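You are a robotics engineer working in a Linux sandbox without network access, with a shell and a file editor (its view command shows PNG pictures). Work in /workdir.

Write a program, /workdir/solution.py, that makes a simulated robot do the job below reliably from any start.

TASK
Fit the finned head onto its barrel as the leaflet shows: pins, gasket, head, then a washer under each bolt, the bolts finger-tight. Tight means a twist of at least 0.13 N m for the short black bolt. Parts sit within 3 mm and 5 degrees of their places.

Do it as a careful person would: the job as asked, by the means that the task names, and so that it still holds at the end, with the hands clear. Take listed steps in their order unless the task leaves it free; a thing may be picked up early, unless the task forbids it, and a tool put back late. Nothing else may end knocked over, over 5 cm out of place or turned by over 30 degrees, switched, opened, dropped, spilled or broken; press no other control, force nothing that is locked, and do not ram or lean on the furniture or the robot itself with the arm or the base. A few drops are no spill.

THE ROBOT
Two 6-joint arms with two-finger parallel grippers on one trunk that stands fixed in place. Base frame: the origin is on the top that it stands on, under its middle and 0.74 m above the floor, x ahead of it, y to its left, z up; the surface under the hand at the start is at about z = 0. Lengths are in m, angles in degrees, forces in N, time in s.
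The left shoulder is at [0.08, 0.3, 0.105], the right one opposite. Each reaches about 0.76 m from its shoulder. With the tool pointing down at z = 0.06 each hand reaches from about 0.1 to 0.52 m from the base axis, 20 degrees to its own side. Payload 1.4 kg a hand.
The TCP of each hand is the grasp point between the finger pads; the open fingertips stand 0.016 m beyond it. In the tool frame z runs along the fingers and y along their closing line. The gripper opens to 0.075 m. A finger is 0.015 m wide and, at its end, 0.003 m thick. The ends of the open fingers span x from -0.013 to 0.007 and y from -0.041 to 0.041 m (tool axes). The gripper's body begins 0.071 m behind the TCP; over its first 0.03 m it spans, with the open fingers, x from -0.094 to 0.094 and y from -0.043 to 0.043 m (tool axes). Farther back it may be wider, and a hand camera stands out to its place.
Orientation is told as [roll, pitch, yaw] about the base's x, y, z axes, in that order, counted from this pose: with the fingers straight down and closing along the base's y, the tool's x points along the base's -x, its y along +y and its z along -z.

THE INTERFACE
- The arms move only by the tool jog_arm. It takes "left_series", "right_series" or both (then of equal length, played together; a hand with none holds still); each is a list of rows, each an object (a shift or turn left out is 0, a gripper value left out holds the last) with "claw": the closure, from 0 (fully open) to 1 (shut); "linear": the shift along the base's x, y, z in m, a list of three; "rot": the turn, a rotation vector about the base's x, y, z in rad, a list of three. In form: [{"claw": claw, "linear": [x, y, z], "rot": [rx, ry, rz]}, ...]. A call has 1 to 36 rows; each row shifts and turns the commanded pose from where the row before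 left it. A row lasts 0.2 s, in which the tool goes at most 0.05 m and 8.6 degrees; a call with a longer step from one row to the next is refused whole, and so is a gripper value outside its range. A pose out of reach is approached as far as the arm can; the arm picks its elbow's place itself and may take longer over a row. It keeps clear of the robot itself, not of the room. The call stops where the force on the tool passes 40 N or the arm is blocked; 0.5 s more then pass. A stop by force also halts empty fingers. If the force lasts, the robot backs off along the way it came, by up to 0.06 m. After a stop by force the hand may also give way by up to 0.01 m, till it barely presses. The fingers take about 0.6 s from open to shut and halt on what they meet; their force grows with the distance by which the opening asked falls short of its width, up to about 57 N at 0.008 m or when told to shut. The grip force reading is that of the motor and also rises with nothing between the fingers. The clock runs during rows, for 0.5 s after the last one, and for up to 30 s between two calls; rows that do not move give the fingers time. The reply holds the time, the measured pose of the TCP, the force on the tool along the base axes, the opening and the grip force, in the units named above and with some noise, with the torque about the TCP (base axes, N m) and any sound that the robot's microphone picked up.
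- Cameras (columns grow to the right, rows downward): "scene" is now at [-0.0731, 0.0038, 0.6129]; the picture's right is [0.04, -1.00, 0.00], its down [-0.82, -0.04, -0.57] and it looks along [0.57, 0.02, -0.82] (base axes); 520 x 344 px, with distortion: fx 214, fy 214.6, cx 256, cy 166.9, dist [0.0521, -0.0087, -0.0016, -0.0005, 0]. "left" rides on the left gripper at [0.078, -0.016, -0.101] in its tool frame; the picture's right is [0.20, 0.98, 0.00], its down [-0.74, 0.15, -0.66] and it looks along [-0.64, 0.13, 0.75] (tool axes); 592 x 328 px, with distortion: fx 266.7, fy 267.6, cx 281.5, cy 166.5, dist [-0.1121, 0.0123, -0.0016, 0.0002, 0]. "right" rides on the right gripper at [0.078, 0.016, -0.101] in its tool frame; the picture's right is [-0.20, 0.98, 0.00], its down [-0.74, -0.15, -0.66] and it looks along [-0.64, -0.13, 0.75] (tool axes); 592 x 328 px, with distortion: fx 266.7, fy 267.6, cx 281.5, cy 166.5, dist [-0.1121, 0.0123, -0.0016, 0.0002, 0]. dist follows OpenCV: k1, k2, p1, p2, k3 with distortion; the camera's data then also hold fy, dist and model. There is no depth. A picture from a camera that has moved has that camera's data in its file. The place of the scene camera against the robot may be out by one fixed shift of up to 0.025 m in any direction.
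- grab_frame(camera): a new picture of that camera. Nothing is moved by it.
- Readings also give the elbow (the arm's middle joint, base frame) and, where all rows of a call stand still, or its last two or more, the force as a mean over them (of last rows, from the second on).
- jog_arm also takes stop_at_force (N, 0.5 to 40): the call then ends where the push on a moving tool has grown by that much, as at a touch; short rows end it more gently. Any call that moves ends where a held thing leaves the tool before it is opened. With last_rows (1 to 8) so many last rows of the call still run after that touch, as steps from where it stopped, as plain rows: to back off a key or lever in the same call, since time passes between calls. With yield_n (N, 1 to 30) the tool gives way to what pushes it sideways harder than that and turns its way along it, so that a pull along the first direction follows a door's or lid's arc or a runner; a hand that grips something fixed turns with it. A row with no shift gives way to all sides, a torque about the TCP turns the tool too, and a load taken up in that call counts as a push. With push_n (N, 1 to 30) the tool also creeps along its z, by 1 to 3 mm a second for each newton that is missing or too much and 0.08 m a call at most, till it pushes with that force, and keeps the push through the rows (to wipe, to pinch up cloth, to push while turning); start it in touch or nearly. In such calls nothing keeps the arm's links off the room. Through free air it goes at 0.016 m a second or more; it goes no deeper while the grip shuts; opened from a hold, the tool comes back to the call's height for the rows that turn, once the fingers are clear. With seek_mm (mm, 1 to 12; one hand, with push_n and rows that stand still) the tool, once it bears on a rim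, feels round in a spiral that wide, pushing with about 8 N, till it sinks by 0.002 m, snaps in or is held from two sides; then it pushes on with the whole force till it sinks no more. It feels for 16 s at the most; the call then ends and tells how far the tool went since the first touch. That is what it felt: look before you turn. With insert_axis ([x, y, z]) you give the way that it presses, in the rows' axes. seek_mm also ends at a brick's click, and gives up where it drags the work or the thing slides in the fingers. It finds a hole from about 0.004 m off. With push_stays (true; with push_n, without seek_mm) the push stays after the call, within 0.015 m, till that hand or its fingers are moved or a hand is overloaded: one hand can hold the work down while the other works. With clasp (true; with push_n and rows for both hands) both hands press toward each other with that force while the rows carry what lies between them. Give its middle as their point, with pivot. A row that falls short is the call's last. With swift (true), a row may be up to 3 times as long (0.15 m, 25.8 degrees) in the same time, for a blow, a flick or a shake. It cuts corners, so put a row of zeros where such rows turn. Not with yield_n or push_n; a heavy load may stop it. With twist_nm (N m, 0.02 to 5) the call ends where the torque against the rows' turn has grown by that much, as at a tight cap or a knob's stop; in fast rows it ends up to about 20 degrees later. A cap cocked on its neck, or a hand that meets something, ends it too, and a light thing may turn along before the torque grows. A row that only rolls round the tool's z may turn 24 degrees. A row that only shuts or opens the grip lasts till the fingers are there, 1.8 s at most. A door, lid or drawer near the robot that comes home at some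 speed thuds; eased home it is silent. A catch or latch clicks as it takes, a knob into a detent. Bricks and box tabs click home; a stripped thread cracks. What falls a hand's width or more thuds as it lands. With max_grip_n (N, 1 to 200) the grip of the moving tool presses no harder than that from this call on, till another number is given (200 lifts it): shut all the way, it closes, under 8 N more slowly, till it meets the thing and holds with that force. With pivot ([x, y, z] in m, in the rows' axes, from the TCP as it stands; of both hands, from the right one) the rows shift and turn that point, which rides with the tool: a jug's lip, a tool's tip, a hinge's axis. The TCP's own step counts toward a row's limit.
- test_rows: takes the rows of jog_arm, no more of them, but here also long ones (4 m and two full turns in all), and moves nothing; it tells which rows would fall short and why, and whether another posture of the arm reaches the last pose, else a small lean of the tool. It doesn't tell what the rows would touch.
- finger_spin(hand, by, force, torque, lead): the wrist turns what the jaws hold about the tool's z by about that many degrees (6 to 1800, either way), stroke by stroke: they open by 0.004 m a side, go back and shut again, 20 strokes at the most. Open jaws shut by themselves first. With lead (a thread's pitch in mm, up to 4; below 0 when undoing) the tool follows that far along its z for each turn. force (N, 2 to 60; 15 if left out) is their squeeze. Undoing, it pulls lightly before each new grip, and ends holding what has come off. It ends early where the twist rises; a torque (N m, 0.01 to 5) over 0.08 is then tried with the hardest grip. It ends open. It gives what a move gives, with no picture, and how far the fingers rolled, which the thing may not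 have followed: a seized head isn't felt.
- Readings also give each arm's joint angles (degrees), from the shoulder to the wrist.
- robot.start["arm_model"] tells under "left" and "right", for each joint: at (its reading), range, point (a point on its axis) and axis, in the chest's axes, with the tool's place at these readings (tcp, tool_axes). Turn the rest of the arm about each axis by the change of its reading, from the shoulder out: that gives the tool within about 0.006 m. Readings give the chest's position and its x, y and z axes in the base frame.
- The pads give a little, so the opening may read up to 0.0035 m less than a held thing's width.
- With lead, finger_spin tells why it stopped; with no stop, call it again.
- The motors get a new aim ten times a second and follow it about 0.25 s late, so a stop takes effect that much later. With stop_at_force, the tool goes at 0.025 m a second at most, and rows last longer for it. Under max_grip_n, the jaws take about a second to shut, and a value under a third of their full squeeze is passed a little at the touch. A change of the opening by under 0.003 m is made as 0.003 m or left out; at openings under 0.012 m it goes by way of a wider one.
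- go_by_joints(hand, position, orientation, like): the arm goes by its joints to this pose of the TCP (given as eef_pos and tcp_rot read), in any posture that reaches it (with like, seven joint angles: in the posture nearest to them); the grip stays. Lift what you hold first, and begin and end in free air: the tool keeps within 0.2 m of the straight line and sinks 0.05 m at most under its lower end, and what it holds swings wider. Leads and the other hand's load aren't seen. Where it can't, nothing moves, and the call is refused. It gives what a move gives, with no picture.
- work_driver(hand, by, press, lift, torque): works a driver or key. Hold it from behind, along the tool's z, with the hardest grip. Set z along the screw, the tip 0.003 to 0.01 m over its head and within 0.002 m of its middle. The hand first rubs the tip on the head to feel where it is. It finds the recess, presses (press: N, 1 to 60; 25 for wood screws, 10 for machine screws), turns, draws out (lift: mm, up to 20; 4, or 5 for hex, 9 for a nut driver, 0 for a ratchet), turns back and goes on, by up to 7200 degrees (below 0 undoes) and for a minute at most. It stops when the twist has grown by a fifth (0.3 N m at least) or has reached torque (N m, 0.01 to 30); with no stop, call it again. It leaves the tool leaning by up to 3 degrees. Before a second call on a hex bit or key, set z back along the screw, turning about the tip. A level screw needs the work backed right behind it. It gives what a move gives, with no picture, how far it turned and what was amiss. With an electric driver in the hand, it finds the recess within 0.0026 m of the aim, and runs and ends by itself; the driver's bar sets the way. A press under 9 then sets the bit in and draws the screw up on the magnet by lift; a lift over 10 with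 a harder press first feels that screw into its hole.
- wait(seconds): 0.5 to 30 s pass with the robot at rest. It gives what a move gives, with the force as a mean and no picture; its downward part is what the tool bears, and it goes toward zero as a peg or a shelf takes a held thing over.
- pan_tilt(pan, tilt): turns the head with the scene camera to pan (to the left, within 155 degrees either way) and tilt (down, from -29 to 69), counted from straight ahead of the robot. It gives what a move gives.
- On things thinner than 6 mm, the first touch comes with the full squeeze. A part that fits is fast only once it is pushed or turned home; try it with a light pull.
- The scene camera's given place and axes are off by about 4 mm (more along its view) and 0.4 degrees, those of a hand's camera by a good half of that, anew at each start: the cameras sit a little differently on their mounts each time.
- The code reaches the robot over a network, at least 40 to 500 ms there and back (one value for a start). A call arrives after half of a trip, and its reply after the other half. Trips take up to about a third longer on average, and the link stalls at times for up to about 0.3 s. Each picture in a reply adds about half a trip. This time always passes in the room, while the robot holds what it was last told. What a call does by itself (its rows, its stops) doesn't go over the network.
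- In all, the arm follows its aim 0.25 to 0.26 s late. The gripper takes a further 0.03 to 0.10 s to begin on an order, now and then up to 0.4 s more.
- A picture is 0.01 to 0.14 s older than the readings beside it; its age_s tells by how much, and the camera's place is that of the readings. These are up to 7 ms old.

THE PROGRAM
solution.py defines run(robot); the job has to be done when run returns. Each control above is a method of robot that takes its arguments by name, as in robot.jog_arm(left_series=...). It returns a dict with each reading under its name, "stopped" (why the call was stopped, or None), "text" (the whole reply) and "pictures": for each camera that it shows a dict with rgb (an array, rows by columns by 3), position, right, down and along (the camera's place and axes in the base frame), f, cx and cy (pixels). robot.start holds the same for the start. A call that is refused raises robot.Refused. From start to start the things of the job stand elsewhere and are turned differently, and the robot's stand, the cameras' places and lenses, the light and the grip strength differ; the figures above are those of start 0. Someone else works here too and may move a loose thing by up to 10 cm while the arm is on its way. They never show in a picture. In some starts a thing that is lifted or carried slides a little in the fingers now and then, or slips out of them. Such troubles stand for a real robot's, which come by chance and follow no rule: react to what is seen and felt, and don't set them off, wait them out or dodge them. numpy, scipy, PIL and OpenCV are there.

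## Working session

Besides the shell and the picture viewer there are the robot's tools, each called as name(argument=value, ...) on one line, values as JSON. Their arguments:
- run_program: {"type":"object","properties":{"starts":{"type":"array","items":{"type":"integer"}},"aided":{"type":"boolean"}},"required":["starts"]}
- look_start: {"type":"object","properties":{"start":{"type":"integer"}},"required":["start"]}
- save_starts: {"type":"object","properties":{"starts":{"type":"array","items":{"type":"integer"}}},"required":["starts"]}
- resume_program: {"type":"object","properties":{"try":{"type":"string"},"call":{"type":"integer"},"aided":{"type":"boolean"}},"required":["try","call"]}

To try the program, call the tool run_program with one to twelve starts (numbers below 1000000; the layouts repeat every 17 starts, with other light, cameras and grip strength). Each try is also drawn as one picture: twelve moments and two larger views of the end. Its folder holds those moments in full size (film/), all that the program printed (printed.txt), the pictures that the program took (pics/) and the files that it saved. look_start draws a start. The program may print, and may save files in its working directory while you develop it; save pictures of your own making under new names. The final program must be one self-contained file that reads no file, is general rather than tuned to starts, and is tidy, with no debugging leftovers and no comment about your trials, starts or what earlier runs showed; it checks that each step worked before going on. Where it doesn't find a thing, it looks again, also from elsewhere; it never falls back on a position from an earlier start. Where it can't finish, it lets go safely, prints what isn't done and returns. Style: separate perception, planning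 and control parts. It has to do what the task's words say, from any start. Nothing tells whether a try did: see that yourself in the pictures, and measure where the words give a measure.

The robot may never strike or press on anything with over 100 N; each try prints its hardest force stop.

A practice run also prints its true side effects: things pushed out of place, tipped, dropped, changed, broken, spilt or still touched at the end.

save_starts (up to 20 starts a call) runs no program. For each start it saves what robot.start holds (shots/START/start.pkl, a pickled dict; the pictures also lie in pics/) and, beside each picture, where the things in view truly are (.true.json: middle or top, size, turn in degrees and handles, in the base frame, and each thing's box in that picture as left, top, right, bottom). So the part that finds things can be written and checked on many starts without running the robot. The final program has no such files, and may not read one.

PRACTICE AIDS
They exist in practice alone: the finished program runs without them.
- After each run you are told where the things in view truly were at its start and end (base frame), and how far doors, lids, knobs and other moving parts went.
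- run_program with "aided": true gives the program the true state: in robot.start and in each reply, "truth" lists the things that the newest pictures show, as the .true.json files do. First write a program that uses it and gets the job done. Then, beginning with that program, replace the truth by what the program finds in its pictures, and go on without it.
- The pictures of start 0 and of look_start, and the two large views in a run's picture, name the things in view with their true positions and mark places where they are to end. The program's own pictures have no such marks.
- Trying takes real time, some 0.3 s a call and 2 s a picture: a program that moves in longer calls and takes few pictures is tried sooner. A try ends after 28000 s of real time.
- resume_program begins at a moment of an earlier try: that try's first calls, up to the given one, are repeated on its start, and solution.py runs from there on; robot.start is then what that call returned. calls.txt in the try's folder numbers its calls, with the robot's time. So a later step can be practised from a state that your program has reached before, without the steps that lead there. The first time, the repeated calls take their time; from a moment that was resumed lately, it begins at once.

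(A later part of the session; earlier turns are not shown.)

```bash
cd /workdir/dev; f(){ awk -v a=$2 -v b=$3 '/^\[[0-9]/{n=substr($1,2)+0} n>=a&&n<=b' ../runs/041_start$1/out.txt | sed 's/ c[0-9]*\]/]/; s/  */ /g' | cut -c1-190; echo; }; f 35 236 268; f 38 185 219; f 40 186 212
```

```text
[239 473s] at grip [ 0.69 -0.44 0.75 -0.65 0.15 0.05] F [-0.7 0.8 -0.3]
[240 475s] gripped 0.0217
[243 485s] measure washer score 0.82 shown 0.67 [ 0.33 0.16 -0.13 -0.03 0.64 -0.01] {vs true [-1.7 -1.7 1.3] tilt 1}
[248 492s] measure washer score 0.84 shown 0.67 [ 0.24 0.16 -0.05 0. 0.49 -0.01] {vs true [-2.8 -1.6 1.3] tilt 1}
[248 492s] miss [-0.03 -0.34 0.2 -0.08 -0.81 -2.24] {vs true [-2.8 -1.6 1.3] tilt 1}
[252 499s] inspect washer score 0.90 shown 1.00 [ 1.31 1.91 0. -0. 0.04 -0. ] {vs true [-1.6 -0.1 0. ] tilt 0}
[255 509s] view merit 2.99 sight [ 0.07 -0.09 -0.1 ]
[257 513s] view merit 4.75 sight [ 0.15 0.03 -0.12]
[257 513s] inspect washer score 0.87 shown 0.99 [ 1.65 1.78 -0. 0.01 0.13 0. ] {vs true [-1.3 -0.2 -0. ] tilt 0}
trying again, because the washer isn't on its seat
 at [('persist', 2494), ('fit_part', 2418)]
[257 513s] PLAN washer left cost 2.4 at [324.04 26.88 126.1 ] tilt 16 -> 16
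[259 518s] look washer trust 1.06 [-0.1 -0.04 -0.08] {vs true [-1.4 -0.2 -0.1] tilt 0}
[261 521s] look washer trust 1.18 [ 0.15 -0.08 -0.28] {vs true [-1.2 -0.3 -0.4] tilt 0}
[265 528s] at grip [-0.35 -0.92 0.03 0.76 -0.29 -0.04] F [-0.3 0.6 0.3]
[266 530s] gripped 0.0262
 [stop] 267 jog_arm stopped in row 7 (left hand): the held thing left the tool; the commanded pose is now the measured one
trying again, because the arm was stopped in a straight move
 at [('persist', 2494), ('fit_part', 2413), ('fetch', 2212), ('take', 2173), ('rise', 1689), ('slide', 1681)]
trying again, because the washer has slipped out of the fingers
 at [('persist', 2493), ('recover', 2378), ('put_away', 2364), ('set_down', 2194), ('check_hold', 2179)]

[187 445s] at grip [-0.06 -0.1 -0.51 -0.05 0.05 0.1 ] F [ 0.3 -0.2 0.5]
[188 447s] gripped 0.022
[191 456s] measure washer score 0.82 shown 0.68 [ 0.11 -0.08 0.35 -0.06 0.13 0. ] {vs true [0.1 0.1 1. ] tilt 1}
[194 461s] measure washer score 0.90 shown 0.68 [ 0.21 -0.15 0.37 -0.13 -0.12 0.01] {vs true [-0.5 -1.6 1.5] tilt 1}
[194 461s] miss [-0.29 0.32 -2.02 -0.62 0.27 0.25] {vs true [-0.5 -1.6 1.5] tilt 1}
[196 463s] measure washer score 0.88 shown 0.68 [ 0.13 -0.16 0.41 -0.25 -0.04 0.01] {vs true [-0.7 -1.3 2. ] tilt 1}
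[196 463s] miss [-0.08 -0. -0.46 -0.49 0.02 0.75] {vs true [-0.7 -1.3 2. ] tilt 1}
[200 471s] inspect washer score 0.86 shown 1.00 [ 1.42 1.5 0. 0. 0. -0. ] {vs true [0.6 0.2 0. ] tilt 0}
[203 481s] view merit 2.92 sight [ 0.11 0.02 -0.11]
[205 486s] view merit 4.94 sight [-0.04 0.12 -0.12]
[205 486s] inspect washer score 0.87 shown 1.00 [ 1.37 1.33 0.04 -0.03 0.01 0. ] {vs true [0.6 0. 0. ] tilt 0}
trying again, because the washer isn't on its seat
 at [('persist', 2494), ('fit_part', 2418)]
[205 486s] PLAN washer left cost 2.7 at [313.93 0.63 126.18] tilt 24 -> 24
[208 500s] look washer trust 1.09 [-0.06 -0.29 -0.03] {vs true [ 0.5 -0.3 0. ] tilt 0}
[210 503s] look washer trust 1.21 [-0.01 -0.07 -0.03] {vs true [ 0.5 -0.3 -0. ] tilt 0}
[216 516s] at grip [ 0.04 0.19 0.21 -0.15 0.53 -0.42] F [-0.3 -0.3 -0.9]
[217 518s] gripped 0.0264
 [stop] 218 jog_arm stopped in row 5 (left hand): the held thing left the tool; the commanded pose is now the measured one
trying again, because the arm was stopped in a straight move
 at [('persist', 2494), ('fit_part', 2413), ('fetch', 2212), ('take', 2173), ('rise', 1689), ('slide', 1681)]
trying again, because the washer has slipped out of the fingers
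 at [('persist', 2493), ('recover', 2378), ('put_away', 2364), ('set_down', 2194), ('check_hold', 2179)]

[186 392s] at grip [ 0.34 0.05 0.99 -0.09 0.51 0.26] F [-0.6 -0.3 0.4]
[187 394s] gripped 0.0218
[190 403s] measure washer score 0.74 shown 0.68 [ 0.32 0.13 0.23 0.2 -0.12 -0.01] {vs true [-0.5 -0.3 1.3] tilt 3}
[195 410s] measure washer score 0.84 shown 0.68 [ 0.24 0.2 0.33 0.46 -0.12 -0.01] {vs true [-1.1 -0.7 1.4] tilt 3}
[195 410s] miss [ 0.07 -0.28 0.13 0.09 -0.6 0.78] {vs true [-1.1 -0.7 1.4] tilt 3}
[199 417s] inspect washer score 0.77 shown 1.00 [ 1.12 1.48 0.01 -0.02 -0. -0. ] {vs true [0.1 0.5 0. ] tilt 0}
[202 430s] view merit 3.01 sight [-0.04 0.12 -0.11]
[204 435s] view merit 4.84 sight [ 0.11 0.1 -0.14]
[204 435s] inspect washer score 0.85 shown 0.95 [ 0.84 1.47 -0. -0. 0.06 0. ] {vs true [-0.2 0.5 -0. ] tilt 0}
trying again, because the washer isn't on its seat
 at [('persist', 2494), ('fit_part', 2418)]
[204 435s] PLAN washer right cost 2.8 at [387.15 -13.64 125.76] tilt 24 -> 24
[206 439s] look washer trust 1.02 [-0.27 -0.03 -0.04] {vs true [-0.4 0.4 -0. ] tilt 0}
[208 442s] look washer trust 1.22 [ 0.1 -0.08 -0.03] {vs true [-0.3 0.4 -0.1] tilt 0}
[209 445s] at grip [ 0.31 -0.32 -0.38 -0.08 -0.11 -0.13] F [-0.5 0.4 -0.6]
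[210 447s] gripped 0.0261
 [stop] 211 jog_arm stopped in row 5 (right hand): the held thing left the tool; the commanded pose is now the measured one
trying again, because the arm was stopped in a straight move
 at [('persist', 2494), ('fit_part', 2413), ('fetch', 2212), ('take', 2173), ('rise', 1689), ('slide', 1681)]
```

```bash
cd /workdir/dev; cat > t1.py <<'E'
import re,glob,numpy as np
np.set_printoptions(precision=1,suppress=True,linewidth=220,floatmode='fixed',sign=' ')
num=lambda s:np.array([float(x) for x in re.findall(r'-?\d+\.?\d*',s)])
for f in sorted(glob.glob('../runs/041_*/out.txt')):
    cur=None
    for l in open(f):
        if 'PLAN washer' in l: cur={'side':l.split('washer ')[1][0],'tilt':l.split('tilt')[1].strip()}
        elif 'PLAN' in l: cur=None
        if cur is None or '{vs' not in l and 'at grip' not in l: continue
        if 'at grip' in l: cur['grip']=num(l.split('at grip')[1])[:3]; continue
        vs=num(l.split('{vs true')[1])[:3]
        if 'look washer' in l: cur['look']=vs
        if 'measure washer' in l: cur['meas']=vs; cur['fit']=num(l.split('shown')[1])[1:4]; cur['n']=int(l[1:].split()[0])
        if 'inspect washer' in l and 'meas' in cur:
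            ins=num(l.split('shown')[1])[1:3]
            print(f[-10:-8],cur['n'],cur['side'],cur['tilt'].ljust(9),'look',cur['look'],'grip',cur['grip'],'fit',cur['fit'],'meas',cur['meas'],'ins',ins,vs[:2],'true %.1f'%np.linalg.norm(ins-vs[:2])); cur=None
E
python3 t1.py
```

```text
35 179 r 8 -> 8    look [-1.7  0.1 -0.2] grip [ 0.6 -0.0 -0.0] fit [ 0.2 -0.1  0.3] meas [-0.5 -1.0 -0.3] ins [ 0.5  0.3] [-0.3 -1.0] true 1.5
35 203 r 8 -> 8    look [-2.5 -0.2 -0.4] grip [ 0.8 -0.1 -0.1] fit [ 0.5 -0.1  0.4] meas [ 0.1 -1.0  0.7] ins [ 0.6  0.5] [ 0.5 -0.5] true 1.0
35 225 r 16 -> 16  look [-1.6 -0.8 -0.3] grip [ 0.4 -0.5  0.0] fit [ 0.2  0.0  0.2] meas [-0.4  0.0  0.7] ins [-0.0  0.1] [-1.2  0.4] true 1.2
35 248 r 16 -> 16  look [-2.6 -0.4  0.4] grip [ 0.7 -0.4  0.8] fit [ 0.2  0.2 -0.1] meas [-2.8 -1.6  1.3] ins [ 1.3  1.9] [-1.6 -0.1] true 3.5
36 187 r 24 -> 24  look [ 2.6 -0.6 -0.6] grip [ 0.5  0.2  0.2] fit [ 0.3 -0.1  0.6] meas [-0.2  0.7  0.3] ins [ 0.6  0.5] [ 0.4  1.0] true 0.5
36 206 r 32 -> 32  look [ 2.4 -1.0 -0.4] grip [ 0.1 -0.7 -0.8] fit [ 0.1 -0.0  0.2] meas [-0.5  0.6 -0.4] ins [-0.5  0.1] [-1.2  0.1] true 0.7
36 227 r 24 -> 24  look [ 2.7 -1.1 -0.4] grip [-0.1  0.5 -0.4] fit [ 0.5  0.0  0.9] meas [-1.7 -0.6  0.3] ins [ 1.1  0.8] [ 0.3  0.2] true 0.9
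36 245 r 16 -> 16  look [ 2.8 -0.9 -0.3] grip [ 0.8 -0.0  0.4] fit [-0.0  0.1  0.1] meas [-0.7 -0.5  0.7] ins [ 0.6 -0.1] [ 0.3 -0.0] true 0.3
38 196 r 16 -> 16  look [ 2.4 -0.3 -0.5] grip [-0.1 -0.1 -0.5] fit [ 0.1 -0.2  0.4] meas [-0.7 -1.3  2.0] ins [ 1.4  1.5] [ 0.6  0.2] true 1.5
38 293 r 24 -> 24  look [ 1.7  0.0 -0.3] grip [ 0.6  0.1  0.4] fit [ 0.2 -0.2  0.8] meas [-0.6 -0.5 -0.2] ins [-0.2  5.9] [ 1.0  2.6] true 3.5
38 319 l 17 -> 16  look [ 1.5 -0.9 -0.7] grip [ 0.4  0.1  0.8] fit [ 0.1  0.3  0.4] meas [ 1.0 -1.0 -0.2] ins [ 1.4 -0.7] [ 1.6 -1.0] true 0.4
38 339 r 24 -> 24  look [ 1.6 -0.4  0.1] grip [-0.2 -0.4  0.2] fit [-0.1 -0.3  0.2] meas [-0.7 -0.8  1.0] ins [ 0.7  0.8] [-0.2  0.2] true 1.1
38 362 r 32 -> 32  look [ 2.3  0.1 -0.4] grip [-0.1 -0.3  0.3] fit [-0.1 -0.3  0.2] meas [ 0.1  0.1  0.4] ins [-0.1 -0.5] [-0.3 -0.2] true 0.4
38 444 l 24 -> 24  look [-0.2  0.1  1.3] grip [ 1.0 -0.0 -0.2] fit [ 0.0  0.1  0.2] meas [-0.7  1.1  1.1] ins [ 3.5 -2.1] [ 2.3 -1.4] true 1.4
39 212 r 16 -> 16  look [ 2.8  1.0 -0.7] grip [ 0.2  0.1 -0.6] fit [ 0.4 -0.1  0.7] meas [-1.3 -1.4  0.6] ins [ 0.7  0.3] [-1.0 -0.6] true 2.0
39 230 r 32 -> 32  look [ 3.1  1.0 -0.3] grip [ 0.0  0.1  0.1] fit [ 0.1  0.1  0.2] meas [-1.6 -2.1  1.2] ins [ 1.3  1.1] [-0.5 -0.8] true 2.6
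39 256 r 24 -> 24  look [ 2.7  0.8 -0.0] grip [ 0.5 -0.6  0.7] fit [ 0.1  0.1  0.1] meas [-1.5 -0.4  1.1] ins [ 0.7  0.5] [-0.5  0.4] true 1.2
39 279 r 16 -> 16  look [ 3.0  0.7 -0.8] grip [ 0.3  0.2 -0.5] fit [ 0.0 -0.1  0.6] meas [-1.4  0.2 -0.0] ins [ 0.1 -0.5] [-1.1  0.4] true 1.4
40 195 r 16 -> 16  look [ 0.3 -1.1  0.3] grip [ 0.3  0.1  1.0] fit [ 0.2  0.2  0.3] meas [-1.1 -0.7  1.4] ins [ 1.1  1.5] [ 0.1  0.5] true 1.4
40 242 r 24 -> 24  look [ 0.1 -0.9  0.4] grip [-0.2 -0.8  0.0] fit [ 0.3  0.2  0.4] meas [-0.6 -1.0  0.6] ins [ 4.8  2.7] [ 1.7 -0.3] true 4.3
40 266 r 24 -> 24  look [ 0.4 -0.1 -0.2] grip [ 0.6  0.5 -0.1] fit [ 0.2 -0.1  0.7] meas [ 0.7 -0.3 -0.2] ins [ 2.0  1.8] [ 1.0 -0.3] true 2.3
40 289 l 24 -> 24  look [ 1.5 -1.4 -1.5] grip [ 0.6  0.1 -0.3] fit [-0.2  0.8  0.5] meas [ 1.4 -1.4  1.7] ins [ 0.7 -0.7] [ 1.7 -1.6] true 1.4
40 309 r 24 -> 24  look [ 0.8 -1.2 -0.3] grip [ 0.0 -0.0  0.5] fit [ 0.3 -0.1  0.8] meas [ 0.2 -0.4 -0.3] ins [-0.6 -0.7] [-0.6 -0.7] true 0.1
40 328 r 16 -> 16  look [ 0.7 -1.5 -0.7] grip [-0.4  0.1  0.4] fit [ 0.2  0.1  0.3] meas [-0.4 -1.4  0.9] ins [ 0.4  0.1] [ 0.4 -0.9] true 1.0
42 176 r 16 -> 16  look [ 2.4 -0.7 -0.7] grip [ 0.5  0.6  0.1] fit [ 0.5 -0.1  0.6] meas [ 0.3 -0.3  0.4] ins [ 0.6  0.4] [ 0.2 -0.0] true 0.6
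42 194 r 16 -> 16  look [ 2.6 -0.7 -0.5] grip [-0.1  0.6  0.5] fit [-0.9  0.1 -1.5] meas [-1.0 -1.2  0.9] ins [ 1.3  0.8] [ 0.2 -0.0] true 1.4
42 218 r 16 -> 16  look [ 2.2 -0.9 -0.6] grip [ 0.6 -0.1  0.1] fit [ 0.2 -0.1  0.5] meas [-0.5 -0.7  0.6] ins [ 0.5  0.3] [-0.1 -0.3] true 0.8
42 253 r 24 -> 24  look [ 2.2 -0.9 -0.4] grip [ 0.5 -0.8  0.3] fit [ 0.2 -0.1  0.3] meas [ 0.7  0.2  0.0] ins [ 0.5 -0.1] [ 0.6 -0.2] true 0.2
47 184 r 24 -> 24  look [-2.1 -1.2 -0.3] grip [ 0.1 -0.4  0.4] fit [ 0.2  0.1 -0.1] meas [-0.6  0.5  0.9] ins [ 0.6  0.9] [-0.2  0.9] true 0.8
47 205 r 16 -> 16  look [-1.9 -0.5 -0.5] grip [ 0.0  0.3  0.6] fit [ 0.3 -0.1  0.4] meas [-0.8  0.7 -0.2] ins [-0.2 -0.3] [ 0.1  0.7] true 1.0
47 225 r 8 -> 8    look [-1.7 -1.0 -0.6] grip [ 0.3 -0.4  0.3] fit [ 0.0  0.0  0.1] meas [ 0.2  0.9  0.8] ins [ 0.7  0.1] [ 0.5  1.2] true 1.1
47 244 r 16 -> 16  look [-1.5 -0.8 -1.3] grip [-0.5  0.1  0.1] fit [ 0.1 -0.1  0.3] meas [ 0.7  1.5 -0.5] ins [-0.5 -0.9] [ 0.3  0.1] true 1.3
```

```bash
cd /workdir/dev; cat m/b_parts.py m/d_vision.py
```

```text
# ---------------------------------------------------------------- perception: the parts

# The barrel's and the gasket's frames lie in their top faces, all others at the thing's bottom
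# (a bolt's at its tip). The fronts point along -y.
BOARD_Z, DECK_Z, GASKET_Z = 0.008, 0.090, 0.024
GASKET_THICKNESS, BOSS_HEIGHT, WASHER_THICKNESS = 0.002, 0.032, 0.004
PIN_LENGTH, PIN_DEPTH, SHANK_LENGTH, FLANGE_TOP, BOLT_LENGTH = 0.024, 0.012, 0.045, 0.0463, 0.058
BOLT_HOLES = np.array([(0.038, 0.034), (-0.038, 0.034), (-0.038, -0.034), (0.038, -0.034)])
PIN_HOLES = np.array([(0.043, -0.008), (-0.043, -0.008)])
LEAFLET_FOOT, LEAFLET_TOP = np.array([0.2105, -0.0925, 0.013]), np.array([0.2105, 0.054, 0.265])

# Boxes are (x, y, low, high, half x, half y), cylinders (x, y, low, high, radius).
BODIES = {
    "barrel": [(0, 0, -0.09, 0, 0.058, 0.054), (0, 0, -0.09, -0.076, 0.085, 0.072)],
    "gasket": [(0, 0, -0.002, 0, 0.056, 0.052), (0, -0.063, -0.002, 0, 0.014, 0.011)],
    "head": [(0, 0, 0, 0.031, 0.056, 0.052), (0, 0, 0, 0.0522, 0.014), (0, 0, 0, 0.0555, 0.0093)],
    "gasket board": [(0, 0, 0, 0.008, 0.105, 0.105), (0.07, -0.0025, 0.008, 0.0182, 0.014, 0.045),
                     (-0.0045, 0.01, 0.008, 0.022, 0.005, 0.06), (-0.0665, 0.01, 0.008, 0.022, 0.005, 0.06)],
    "bolt board": [(0, 0, 0, 0.008, 0.135, 0.105), (0, 0.075, 0.008, 0.038, 0.1, 0.014),
                   (0.0555, -0.021, 0.008, 0.016, 0.004, 0.06), (0.1055, -0.021, 0.008, 0.016, 0.004, 0.06)],
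    "pin": [(0, 0, 0, PIN_LENGTH, 0.005)],
    "washer": [(0, 0, 0, WASHER_THICKNESS, 0.0115)],
    "bolt": [(0, 0, 0.0012, SHANK_LENGTH, 0.00473), (0, 0, SHANK_LENGTH, FLANGE_TOP, 0.01035),
             (0, 0, FLANGE_TOP, BOLT_LENGTH, 0.0088)]}


def plate_outline(bolt_hole, pin_hole, bore, shade):
    return np.vstack([arc(x, y, 0, bolt_hole, 16, shade) for x, y in BOLT_HOLES]
                     + [arc(x, y, 0, pin_hole, 16, shade) for x, y in PIN_HOLES]
                     + [arc(0, 0, 0, bore, 40), rounded_box(0.056, 0.052, 0.012, 0)])


def head_top():
    fins = [segment((k * 0.0102 + s * 0.0015, -s * half, 0.03), (k * 0.0102 + s * 0.0015, s * half, 0.03), count, 1)
            for k in range(-5, 6) for s in (1, -1) for half, count in [(0.05, 10) if abs(k) < 3 else (0.018, 4)]]
    bosses = [arc(x, y, BOSS_HEIGHT, radius, count, shade) for x, y in BOLT_HOLES
              for radius, count, shade in ((0.0135, 26, 0), (0.0056, 16, -1))]
    return np.vstack(fins + bosses + [arc(0, 0, 0.0522, 0.014, 24), arc(0, 0, 0.0555, 0.0093, 20)])


DECK_OUTLINE = plate_outline(0.0052, 0.00506, 0.026, -1)
GASKET_OUTLINE = plate_outline(0.0056, 0.00525, 0.02675, 0)
HEAD_OUTLINE = head_top()


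def head_outline(eye):
    return unhidden(HEAD_OUTLINE, eye, BODIES["head"][1:] + [(x, y, 0, BOSS_HEIGHT, 0.0135) for x, y in BOLT_HOLES])


def board_outline(name, eye):
    board, rack = BODIES[name][:2]
    return np.vstack([box_edges(*board, eye, 120), box_edges(*rack, eye, 70, -1)])


def leaflet_outline(eye):
    corners = np.array([LEAFLET_FOOT, LEAFLET_TOP, LEAFLET_TOP * (-1, 1, 1), LEAFLET_FOOT * (-1, 1, 1)])
    return np.vstack([segment(a, b, 30, 1) for a, b in zip(corners, np.roll(corners, -1, 0))])


def pin_outline(eye):
    rings = [arc(0, 0, z, radius, 14) for z, radius in ((0, 0.0038), (0.0011, 0.005), (0.0229, 0.005), (0.024, 0.0038))]
    outline = unhidden(np.vstack(rings + [flanks(0, 0, 0.0011, 0.0229, 0.005, eye, 12)]), eye, [(0, 0, 0.0011, 0.0229, 0.005)])
    streak = flanks(*unit(eye[:2]) * 0.0048, 0.0011, 0.0229, 0.0014, eye, 12, 1)
    return np.vstack([outline, streak]) if abs(unit(eye)[2]) < 0.45 else outline


def washer_outline(eye):
    top, bottom = (WASHER_THICKNESS, 0.0005) if eye[2] > 0 else (0, WASHER_THICKNESS - 0.0005)
    rings = [arc(0, 0, top, 0.0115, 30), arc(0, 0, top, 0.0052, 20), arc(0, 0, bottom, 0.0114, 30)]
    return unhidden(np.vstack(rings), eye, [(0, 0, *sorted((top, bottom)), 0.0114)])


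def bolt_outline(eye):
    shank, flange, hexagon = BODIES["bolt"]
    edges = [flanks(*shank, eye, 20, -1), flanks(*flange, eye, 1, -1), arc(0, 0, shank[2], shank[4], 14),
             arc(0, 0, flange[2], flange[4], 24), arc(0, 0, flange[3], flange[4], 24), arc(0, 0, BOLT_LENGTH, hexagon[4], 14)]
    return unhidden(np.vstack(edges), eye, BODIES["bolt"])


SHAPES = {"barrel": lambda eye: DECK_OUTLINE, "gasket": lambda eye: GASKET_OUTLINE, "head": head_outline,
          "gasket board": lambda eye: board_outline("gasket board", eye),
          "bolt board": lambda eye: board_outline("bolt board", eye), "leaflet": leaflet_outline,
          "pin": pin_outline, "washer": washer_outline, "bolt": bolt_outline}

# One finger, in the tool's frame with its pad at y = 0: its outline and its two convex pieces.
FINGER_EDGE = np.array([(-50.5, 2.16, -36.0), (-6.29, -0.46, 13.13), (5.32, 0.14, 15.27), (6.22, 2.62, 15.24),
                        (6.4, 7.43, -12.55), (6.51, 22.36, -48.46), (3.28, 26.32, -52.48)]) * MM
FINGER_HULLS = [np.array([(6.5, 0, 15.5), (6.5, 2.7, 15.5), (-6.5, 0, 13.5), (-6.5, 2.7, 13.5), (7, 7.5, -12),
                          (7, 0, -12), (-29, 0, -12), (-25, 7, -12)]) * MM,
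                np.array([(7, 7.5, -12), (7, 0, -12), (-29, 0, -12), (-25, 7, -12), (7, 25, -54), (7, 26, -66),
                          (7, 0, -71), (-64, 0, -52), (-55, 24, -52), (-64, 0, -71), (-55, 24, -71)]) * MM]


def both_fingers(points, width):
    return [(points + Y * width / 2) * (1, side, 1) for side in (1, -1)]


def finger_outline(width):
    return np.vstack([segment(a, b, count, shade) for corners, shade in zip(both_fingers(FINGER_EDGE, width), (1, -1))
                      for a, b, count in zip(corners, corners[1:], (16, 4, 2, 10, 16, 3))])


def hand_hulls(width):
    """The convex pieces of a hand that its own camera sees, in the tool's frame."""
    rail = np.array(list(itertools.product((-0.05, 0.008), np.linspace(-0.055, 0.055, 5), (-0.061, -0.075))))
    return [piece for hull in FINGER_HULLS for piece in both_fingers(hull, width)] + [rail]



class Block:
    """A solid: a box, or a cylinder about its z axis. An arm has to keep a margin from it."""
    margin = 0.0

    def __init__(self, pose, half, is_round=False):
        self.pose, self.inverse, self.half, self.is_round = pose, inv(pose), np.array(half, float), is_round

    @classmethod
    def on(cls, base, x, y, low, high, half_x, half_y=None):
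        return cls(base @ shift(x, y, (low + high) / 2), (half_x, half_y or half_x, (high - low) / 2), half_y is None)

    @classmethod
    def rod(cls, a, b, radius):
        pose = twist(np.r_[(a + b) / 2, aligning(Z + 1e-9 * X, b - a)])
        return cls(pose, (radius, radius, norm(b - a) / 2 + 0.8 * radius), True)

    def corners(self):
        return place(self.pose, box_corners(*[(-h, h) for h in self.half]))

    def distance(self, points):
        local = np.abs(place(self.inverse, points))
        if self.is_round:
            local[..., 0], local[..., 1] = np.hypot(local[..., 0], local[..., 1]), 0
        beyond = local - self.half
        return norm(np.maximum(beyond, 0), axis=-1) + np.minimum(beyond.max(-1), 0)

    def hides(self, eye, points):
        half = np.maximum(self.half - 0.0008, 0.0004)
        start = place(self.inverse, points)
        ray = place(self.inverse, eye) - start + 1e-12
        a, b = (-half - start) / ray, (half - start) / ray
        return np.maximum(np.minimum(a, b).max(-1), 0) < np.minimum(np.maximum(a, b).min(-1), 1)


def in_sight(eye, points, blocks):
    return ~np.any([np.zeros(np.shape(points)[:-1], bool)] + [block.hides(eye, points) for block in blocks], 0)


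def view_of(lens, camera, points, blocks):
    """Which points a camera like that of a picture would show from a pose."""
    return lens.shows(lens.project(place(inv(camera), points))) & in_sight(camera[:3, 3], points, blocks)


class Thing:
    """Something on the table, with the parts that are fitted to it, whose poses count from its own."""

    def __init__(self, name, pose):
        self.name, self.pose, self.fitted = name, pose, []
        self.first_pose, self.leeway = pose, np.array([0.03, 0.03, 0.0003, 0.2])
        self.front_evidence = self.trust = 0.0

    @property
    def middle(self):
        return place(self.pose, Z * BODIES[self.name][-1][3] / 2)

    def blocks(self, base=np.eye(4)):
        pose = base @ self.pose
        if self.name == "leaflet":
            rise = LEAFLET_TOP - LEAFLET_FOOT
            page = shift(0, *(LEAFLET_FOOT + rise / 2)[1:]) @ twist(np.r_[0, 0, 0, aligning(Z, rise)])
            return [Block(pose @ page @ shift(0, 0.04, -0.006), (LEAFLET_TOP[0] + 0.003, 0.043, norm(rise) / 2 + 0.009))]
        return ([Block.on(pose, *body) for body in BODIES[self.name]]
                + [block for part in self.fitted for block in part.blocks(pose)])

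    def outline(self, eye):
        """The edges of the thing, or of the uppermost plate on it, that the small parts on it leave to be seen."""
        plates = [Thing(self.name, np.eye(4))] + [part for part in self.fitted if part.name in ("gasket", "head")]
        top = plates[-1]
        outline = carried(top.pose, SHAPES[top.name](place(inv(top.pose), eye)))
        return unhidden(outline, eye, [(*part.pose[:2, 3], low + part.pose[2, 3] - 0.001, high + part.pose[2, 3], radius)
                                       for part in self.fitted if part not in plates
                                       for _, _, low, high, radius in BODIES[part.name]])


class Bench:
    """All that is known to be on the table."""

    def __init__(self):
        self.things, self.disproved = [], []

    def __getitem__(self, name):
        return self.all(name)[0]

    def all(self, *names):
        return [thing for thing in self.things if thing.name in names]

    def blocks(self, but=()):
        return [block for thing in self.things if thing not in but for block in thing.blocks()]

    def shape(self, thing):
        """A thing's shape without the edges that other things hide."""
        pose, others = thing.pose, self.blocks([thing])
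        others = [block for block in others if block.distance(pose[:3, 3]) < 0.25]

        def outline(eye):
            edges = thing.outline(eye)
            shown = in_sight(place(pose, eye), place(pose, edges[:, :3]), others)
            return edges[shown] if shown.sum() > 8 else edges
        return outline

    def register(self, picture, things, leeway):
        """The correction of a picture's pose by which it shows things where they are known to be, or None."""
        eye = picture.pose[:3, 3]
        edges = np.vstack([carried(t.pose, self.shape(t)(place(inv(t.pose), eye))) for t in things])
        edges = edges[picture.shows(picture.pixels(edges[:, :3])) & (norm(edges[:, :3] - eye, axis=1) < eye[2] + 0.3)]
        if len(edges) < 30:
            return None
        middle = shift(*edges[:, :3].mean(0))
        edges = carried(inv(middle), edges)
        fit = track([picture], middle, lambda eye: edges, leeway, (5, 4, 3, 2, 2))
        if fit.score < 0.75:
            slid = search(picture, [middle], lambda eye: edges, 16)[0]
            slid = middle @ shift(*place(inv(middle), slid[:3, 3]))
            fit = max(fit, track([picture], slid, lambda eye: edges, 2 * leeway, (5, 4, 3, 2, 2), middle),
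                      key=lambda f: f.score)
        (fit.score < 0.66 or norm((middle - fit.pose)[:3, 3]) > 0.003) and say('   register', len(things), len(edges), 'score %.2f' % fit.score, untwist(inv(middle) @ fit.pose) / U6)  # DEV
        return middle @ inv(fit.pose) if fit.score > 0.55 else None


# ---------------------------------------------------------------- perception: pictures and edges

class Picture:
    """A camera's picture. Its pose is the camera's in the frame that things are sought in."""

    def __init__(self, data):
        self.rgb = np.ascontiguousarray(data["rgb"])
        self.smooth = cv2.GaussianBlur(self.rgb.astype(np.float32), (0, 0), 0.7)
        self.lens = np.array([[data["f"], 0, data["cx"]], [0, data["fy"], data["cy"]], [0, 0, 1]])
        self.dist = np.array(data["dist"], float)
        axes = np.array([data["right"], data["down"], data["along"]]).T
        self.pose = frame(Rotation.from_matrix(axes).as_matrix(), data["position"])
        self.height, self.width = self.rgb.shape[:2]
        self.hidden = np.zeros((self.height, self.width), bool)

    def project(self, local):
        """Pixels of points given in the camera's frame."""
        depth = np.maximum(local[..., 2], 0.5 * np.hypot(local[..., 0], local[..., 1]) + 1e-6)
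        x, y = local[..., 0] / depth, local[..., 1] / depth
        k1, k2, p1, p2, k3 = self.dist
        r = x * x + y * y
        gain = 1 + r * (k1 + r * (k2 + r * k3))
        u = x * gain + 2 * p1 * x * y + p2 * (r + 2 * x * x)
        v = y * gain + p1 * (r + 2 * y * y) + 2 * p2 * x * y
        return np.stack([u * self.lens[0, 0] + self.lens[0, 2], v * self.lens[1, 1] + self.lens[1, 2]], -1)

    def pixels(self, points):
        return self.project(place(inv(self.pose), points))

    def local_rays(self, pixels):
        flat = cv2.undistortPointsIter(np.asarray(pixels, float).reshape(-1, 1, 2), self.lens, self.dist,
                                       None, None, (cv2.TERM_CRITERIA_COUNT, 30, 0)).reshape(-1, 2)
        return unit(np.c_[flat, np.ones(len(flat))])

    def on_level(self, pixels, z):
        """Where the rays of these pixels meet a level plane."""
        rays = self.local_rays(pixels) @ self.pose[:3, :3].T
        return self.pose[:3, 3] + rays * ((z - self.pose[2, 3]) / np.minimum(rays[:, 2:], -1e-3))

    def shows(self, pixels):
        u, v = np.moveaxis(np.rint(pixels).astype(int), -1, 0)
        inside = (u > 2) & (u < self.width - 3) & (v > 2) & (v < self.height - 3)
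        return inside & ~self.hidden[np.clip(v, 0, self.height - 1), np.clip(u, 0, self.width - 1)]

    def sample(self, pixels, image=None):
        u, v = np.moveaxis(np.asarray(pixels, np.float32), -1, 0)
        return cv2.remap(self.smooth if image is None else image, np.atleast_2d(u), np.atleast_2d(v),
                         cv2.INTER_CUBIC, borderMode=cv2.BORDER_REPLICATE)

    def cover(self, hulls, grow=3):
        """Mask of the convex bodies given by their corners."""
        mask = np.zeros(self.hidden.shape, np.uint8)
        for corners in hulls:
            cv2.fillConvexPoly(mask, cv2.convexHull(np.rint(self.pixels(corners)).astype(np.int32)), 1)
        return cv2.dilate(mask, np.ones((2 * grow + 1,) * 2, np.uint8)) > 0

    def without(self, hulls):
        """This picture with some convex bodies blanked out."""
        picture = copy.copy(self)
        picture.hidden = self.hidden | self.cover(hulls, 2)
        return picture


# An outline is an array of edge samples: place, direction, and whether the side to the left of
# that direction is darker (-1), brighter (1) or either (0).

def arc(x, y, z, radius, count, shade=0, start=0.0, sweep=360.0):
    a = (start + (np.arange(count) + 0.5) * sweep / count) * DEG
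    zero = np.zeros(count)
    return np.c_[x + radius * np.cos(a), y + radius * np.sin(a), zero + z, -np.sin(a), np.cos(a), zero, zero + shade]


def segment(a, b, count, shade=0):
    a, b = np.array(a, float), np.array(b, float)
    steps = (np.arange(count) + 1) / (count + 1)
    return np.c_[a + np.outer(steps, b - a), np.tile(unit(b - a), (count, 1)), np.full(count, shade)]


def rounded_box(half_x, half_y, radius, z, shade=0):
    parts = []
    for k in range(4):
        a, b = (half_x, half_y) if k % 2 == 0 else (half_y, half_x)
        side = np.vstack([segment((a, radius - b, z), (a, b - radius, z), 26, shade),
                          arc(a - radius, b - radius, z, radius, 6, shade, 0, 90)])
        parts.append(carried(turn(2, 90 * k), side))
    return np.vstack(parts)


def flanks(x, y, low, high, radius, eye, count, shade=0):
    """The two sides of an upright cylinder as seen from a point; the shade is that of its inside."""
    toward = unit(np.array([eye[0] - x, eye[1] - y, 0]))
    across = np.cross(Z, toward) * radius
    foot, top = np.array([x, y, low]), np.array([x, y, high])
    near = toward * radius ** 2 / max(np.hypot(eye[0] - x, eye[1] - y), radius)
    return np.vstack([segment(foot + across + near, top + across + near, count, shade),
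                      segment(top - across + near, foot - across + near, count, shade)])


def unhidden(outline, eye, cylinders):
    """The samples that no upright cylinder (x, y, low, high, radius) hides from a point."""
    points, rays = outline[:, :3], eye - outline[:, :3]
    keep = np.ones(len(outline), bool)
    rise = np.where(np.abs(rays[:, 2]) < 1e-9, 1e-9, rays[:, 2])
    for x, y, low, high, radius in cylinders:
        span = np.sort([(low + 2e-4 - points[:, 2]) / rise, (high - 2e-4 - points[:, 2]) / rise], axis=0).clip(0, 1)
        offset = points[:, :2] - (x, y)
        share = (-(offset * rays[:, :2]).sum(1) / ((rays[:, :2] ** 2).sum(1) + 1e-12)).clip(*span)
        keep &= (span[1] <= span[0]) | (norm(offset + share[:, None] * rays[:, :2], axis=1) > radius - 2e-4)
    return outline[keep]


def box_edges(x, y, low, high, half_x, half_y, eye, count, shade=0):
    """The top edges of a box, and the bottom edges of the sides that face a point."""
    corners = np.array([(x + half_x, y - half_y, 0), (x + half_x, y + half_y, 0),
                        (x - half_x, y + half_y, 0), (x - half_x, y - half_y, 0)])
    edges = []
    for a, b in zip(corners, np.roll(corners, -1, 0)):
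        n = int(count * norm(b - a) / (4 * (half_x + half_y))) + 1
        faces = np.cross(b - a, Z) @ unit(eye - a) > 0.15 * norm(b - a)
        edges.append(segment(a + Z * high, b + Z * high, n, 0 if faces else shade))
        if faces:
            edges.append(segment(a + Z * (low + 0.0008), b + Z * (low + 0.0008), n, -1))
    return np.vstack(edges)


def carried(pose, outline):
    return np.c_[place(pose, outline[:, :3]), outline[:, 3:6] @ pose[:3, :3].T, outline[:, 6]]


def edge_pixels(picture, local, outline):
    """Pixels and normals of an outline that has the given pose in the camera's frame."""
    pixels = picture.project(place(local, outline[:, :3]))
    along = unit(picture.project(place(local, outline[:, :3] + 1e-4 * outline[:, 3:6])) - pixels)
    return pixels, np.c_[along[:, 1], -along[:, 0]]


def nearest_edges(picture, local, outline, reach):
    """For each sample the edge nearest to it in the picture: pixel, normal and weight."""
    pixels, normals = edge_pixels(picture, local, outline)
    steps = np.arange(-reach - 1, reach + 1.01, 0.5)
    profile = picture.sample(pixels[:, None] + steps[None, :, None] * normals[:, None])
    change = profile[:, 2:] - profile[:, :-2]
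    strength = np.where(outline[:, 6:] * change.sum(2) < 0, 0, norm(change, axis=2) / 1.73)
    steps, middle = steps[2:-2], strength[:, 1:-1]
    peak = (middle >= strength[:, 2:]) & (middle >= strength[:, :-2])
    merit = np.where(peak, middle * np.exp(-0.5 * (steps / (0.7 * reach)) ** 2), 0)
    rows, best = np.arange(len(outline)), merit.argmax(1)
    a, b, c = (strength[rows, best + k] for k in range(3))
    offset = steps[best] + 0.25 * (a - c) / np.minimum(a - 2 * b + c, -1e-6)
    shown = picture.shows(pixels)
    weight = np.where(shown & (merit.max(1) > 2.5), np.minimum(b / 12, 1), 0)
    return pixels + offset[:, None] * normals, normals, weight, shown


class Fit:
    """A pose fitted to edges, the share of the visible outline that agrees, and its sharpness."""

    def __init__(self, pose, agree, shown, information):
        self.pose, self.information = pose, information
        self.score, self.shown = agree.sum() / (shown.sum() + 5), shown.mean()
        self.support = agree.sum() / (shown.sum() + 30)


def track(pictures, pose, shape, leeway, reaches=(6, 5, 4, 3, 2, 2), centre=None, pivot=(0, 0, 0)):
    """Draws a shape onto the edges in the pictures, within a leeway along its own axes and about a pivot.

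    A shape is a function that gives the outline seen from a point in the thing's own frame.
    """
    centre = pose if centre is None else centre
    stiff = adjoint(inv(shift(*pivot))) / leeway[:, None]
    firmness = stiff.T @ stiff
    for reach in reaches:
        found = []
        for picture in pictures:
            outline = shape(place(inv(pose), picture.pose[:3, 3]))
            found.append((picture, outline[:, :3], *nearest_edges(picture, inv(picture.pose) @ pose, outline, reach)))
        weight = np.concatenate([f[4] for f in found])
        for _ in range(2):
            misses, slopes = zip(*[edge_misses(f[0], pose, *f[1:4]) for f in found])
            misses, slopes = np.concatenate(misses), np.vstack(slopes)
            weighted = slopes.T * (weight / (1 + (misses / (0.25 * reach)) ** 2))
            step = -np.linalg.solve(weighted @ slopes + firmness,
                                    weighted @ misses + firmness @ untwist(inv(centre) @ pose))
            pose = pose @ twist(step)
    shown = np.concatenate([f[5] for f in found])
    agree = (weight > 0) & (np.abs(misses + slopes @ step) < 0.8)
    return Fit(pose, agree, shown, weighted @ slopes)


def edge_misses(picture, pose, points, targets, normals):
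    """Distances in pixels from the edges, and how they change with a twist of the pose."""
    local = inv(picture.pose) @ pose
    seen = place(local, points)
    pixels = picture.project(seen)
    pull = np.stack([((picture.project(seen + 1e-6 * axis) - pixels) * normals).sum(1) * 1e6
                     for axis in local[:3, :3].T], 1)
    return ((pixels - targets) * normals).sum(1), np.c_[pull, np.cross(points, pull)]


def edge_directions(picture):
    """Eight maps of how surely an edge of each direction passes near a pixel."""
    if not hasattr(picture, "directions"):
        image = cv2.GaussianBlur(picture.smooth, (0, 0), 0.7)
        gx, gy = cv2.Sobel(image, cv2.CV_32F, 1, 0) / 8, cv2.Sobel(image, cv2.CV_32F, 0, 1) / 8
        a, b = (gx * gx - gy * gy).mean(2), (2 * gx * gy).mean(2)
        maps = [np.maximum((a * np.cos(k * np.pi / 4) + b * np.sin(k * np.pi / 4)) / (np.hypot(a, b) + 9), 0) ** 2
                for k in range(8)]
        picture.directions = np.array([cv2.GaussianBlur(cv2.dilate(m, np.ones((3, 3))), (0, 0), 1.2) for m in maps],
                                      np.float32)
    return np.where(picture.hidden, np.float32(0.3), picture.directions)


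def search(picture, poses, shape, reach):
    """Slides each pose's outline over the picture; gives the best places, best first."""
    border, half = 60, reach // 2
    maps = np.pad(edge_directions(picture), ((0, 0),) + ((2 * half + border,) * 2,) * 2,
                  constant_values=0.3)[:, ::2, ::2]
    found = []
    for pose in poses:
        local = inv(picture.pose) @ pose
        outline = shape(inv(local)[:3, 3])
        pixels, normals = edge_pixels(picture, local, outline)
        bins = np.rint(np.arctan2(normals[:, 1], normals[:, 0]) / (np.pi / 8)).astype(int) % 8
        corners = np.rint((pixels + border) / 2).astype(int)
        inside = ((corners >= 0) & (corners < np.array(maps.shape[:0:-1]) - 2 * half - 1)).all(1)
        votes = np.full((2 * half + 1,) * 2, 0.3 * (~inside).sum(), np.float32)
        for k, (j, i) in zip(bins[inside], corners[inside]):
            votes += maps[k, i:i + 2 * half + 1, j:j + 2 * half + 1]
        i, j = np.unravel_index(votes.argmax(), votes.shape)
        middle = pixels.mean(0)
        rays = picture.local_rays([middle, middle + 2 * np.array([j - half, i - half])])
        found.append((votes.max() / len(outline), picture.pose @ twist(np.r_[0, 0, 0, aligning(*rays)]) @ local))
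    return [pose for _, pose in sorted(found, key=lambda f: -f[0])]


def locate(picture, poses, shape, reach=48, tries=4):
    """Finds a large part that lies near one of these poses, free in all six directions."""
    eye, guesses = picture.pose[:3, 3], []
    for pose, roll, scale in itertools.product(poses, (-4, 0, 4), (-0.08, 0, 0.08)):
        sight = pose[:3, 3] - eye
        guesses.append(shift(*sight * scale) @ turned_about(pose, eye, unit(sight) * roll * DEG))
    fits = [track([picture], pose, shape, spread(10, 3)) for pose in search(picture, guesses, shape, reach)[:tries]]
    return max(fits, key=lambda fit: fit.score * min(fit.shown, 0.6))


def locate_level(picture, poses, shape, reach, leeway, tries=4):
    """Finds a large part that lies level, at the height of these poses and near one of them."""
    fits = []
    for pose in search(picture, poses, shape, reach)[:tries]:
        level = upright(*picture.on_level(picture.pixels(pose[:3, 3]), poses[0][2, 3])[0], yaw_of(pose))
        fits.append(track([picture], level, shape, leeway, (4, 3, 3, 2, 2)))
    return max(fits, key=lambda fit: fit.score * min(fit.shown, 0.8))
```

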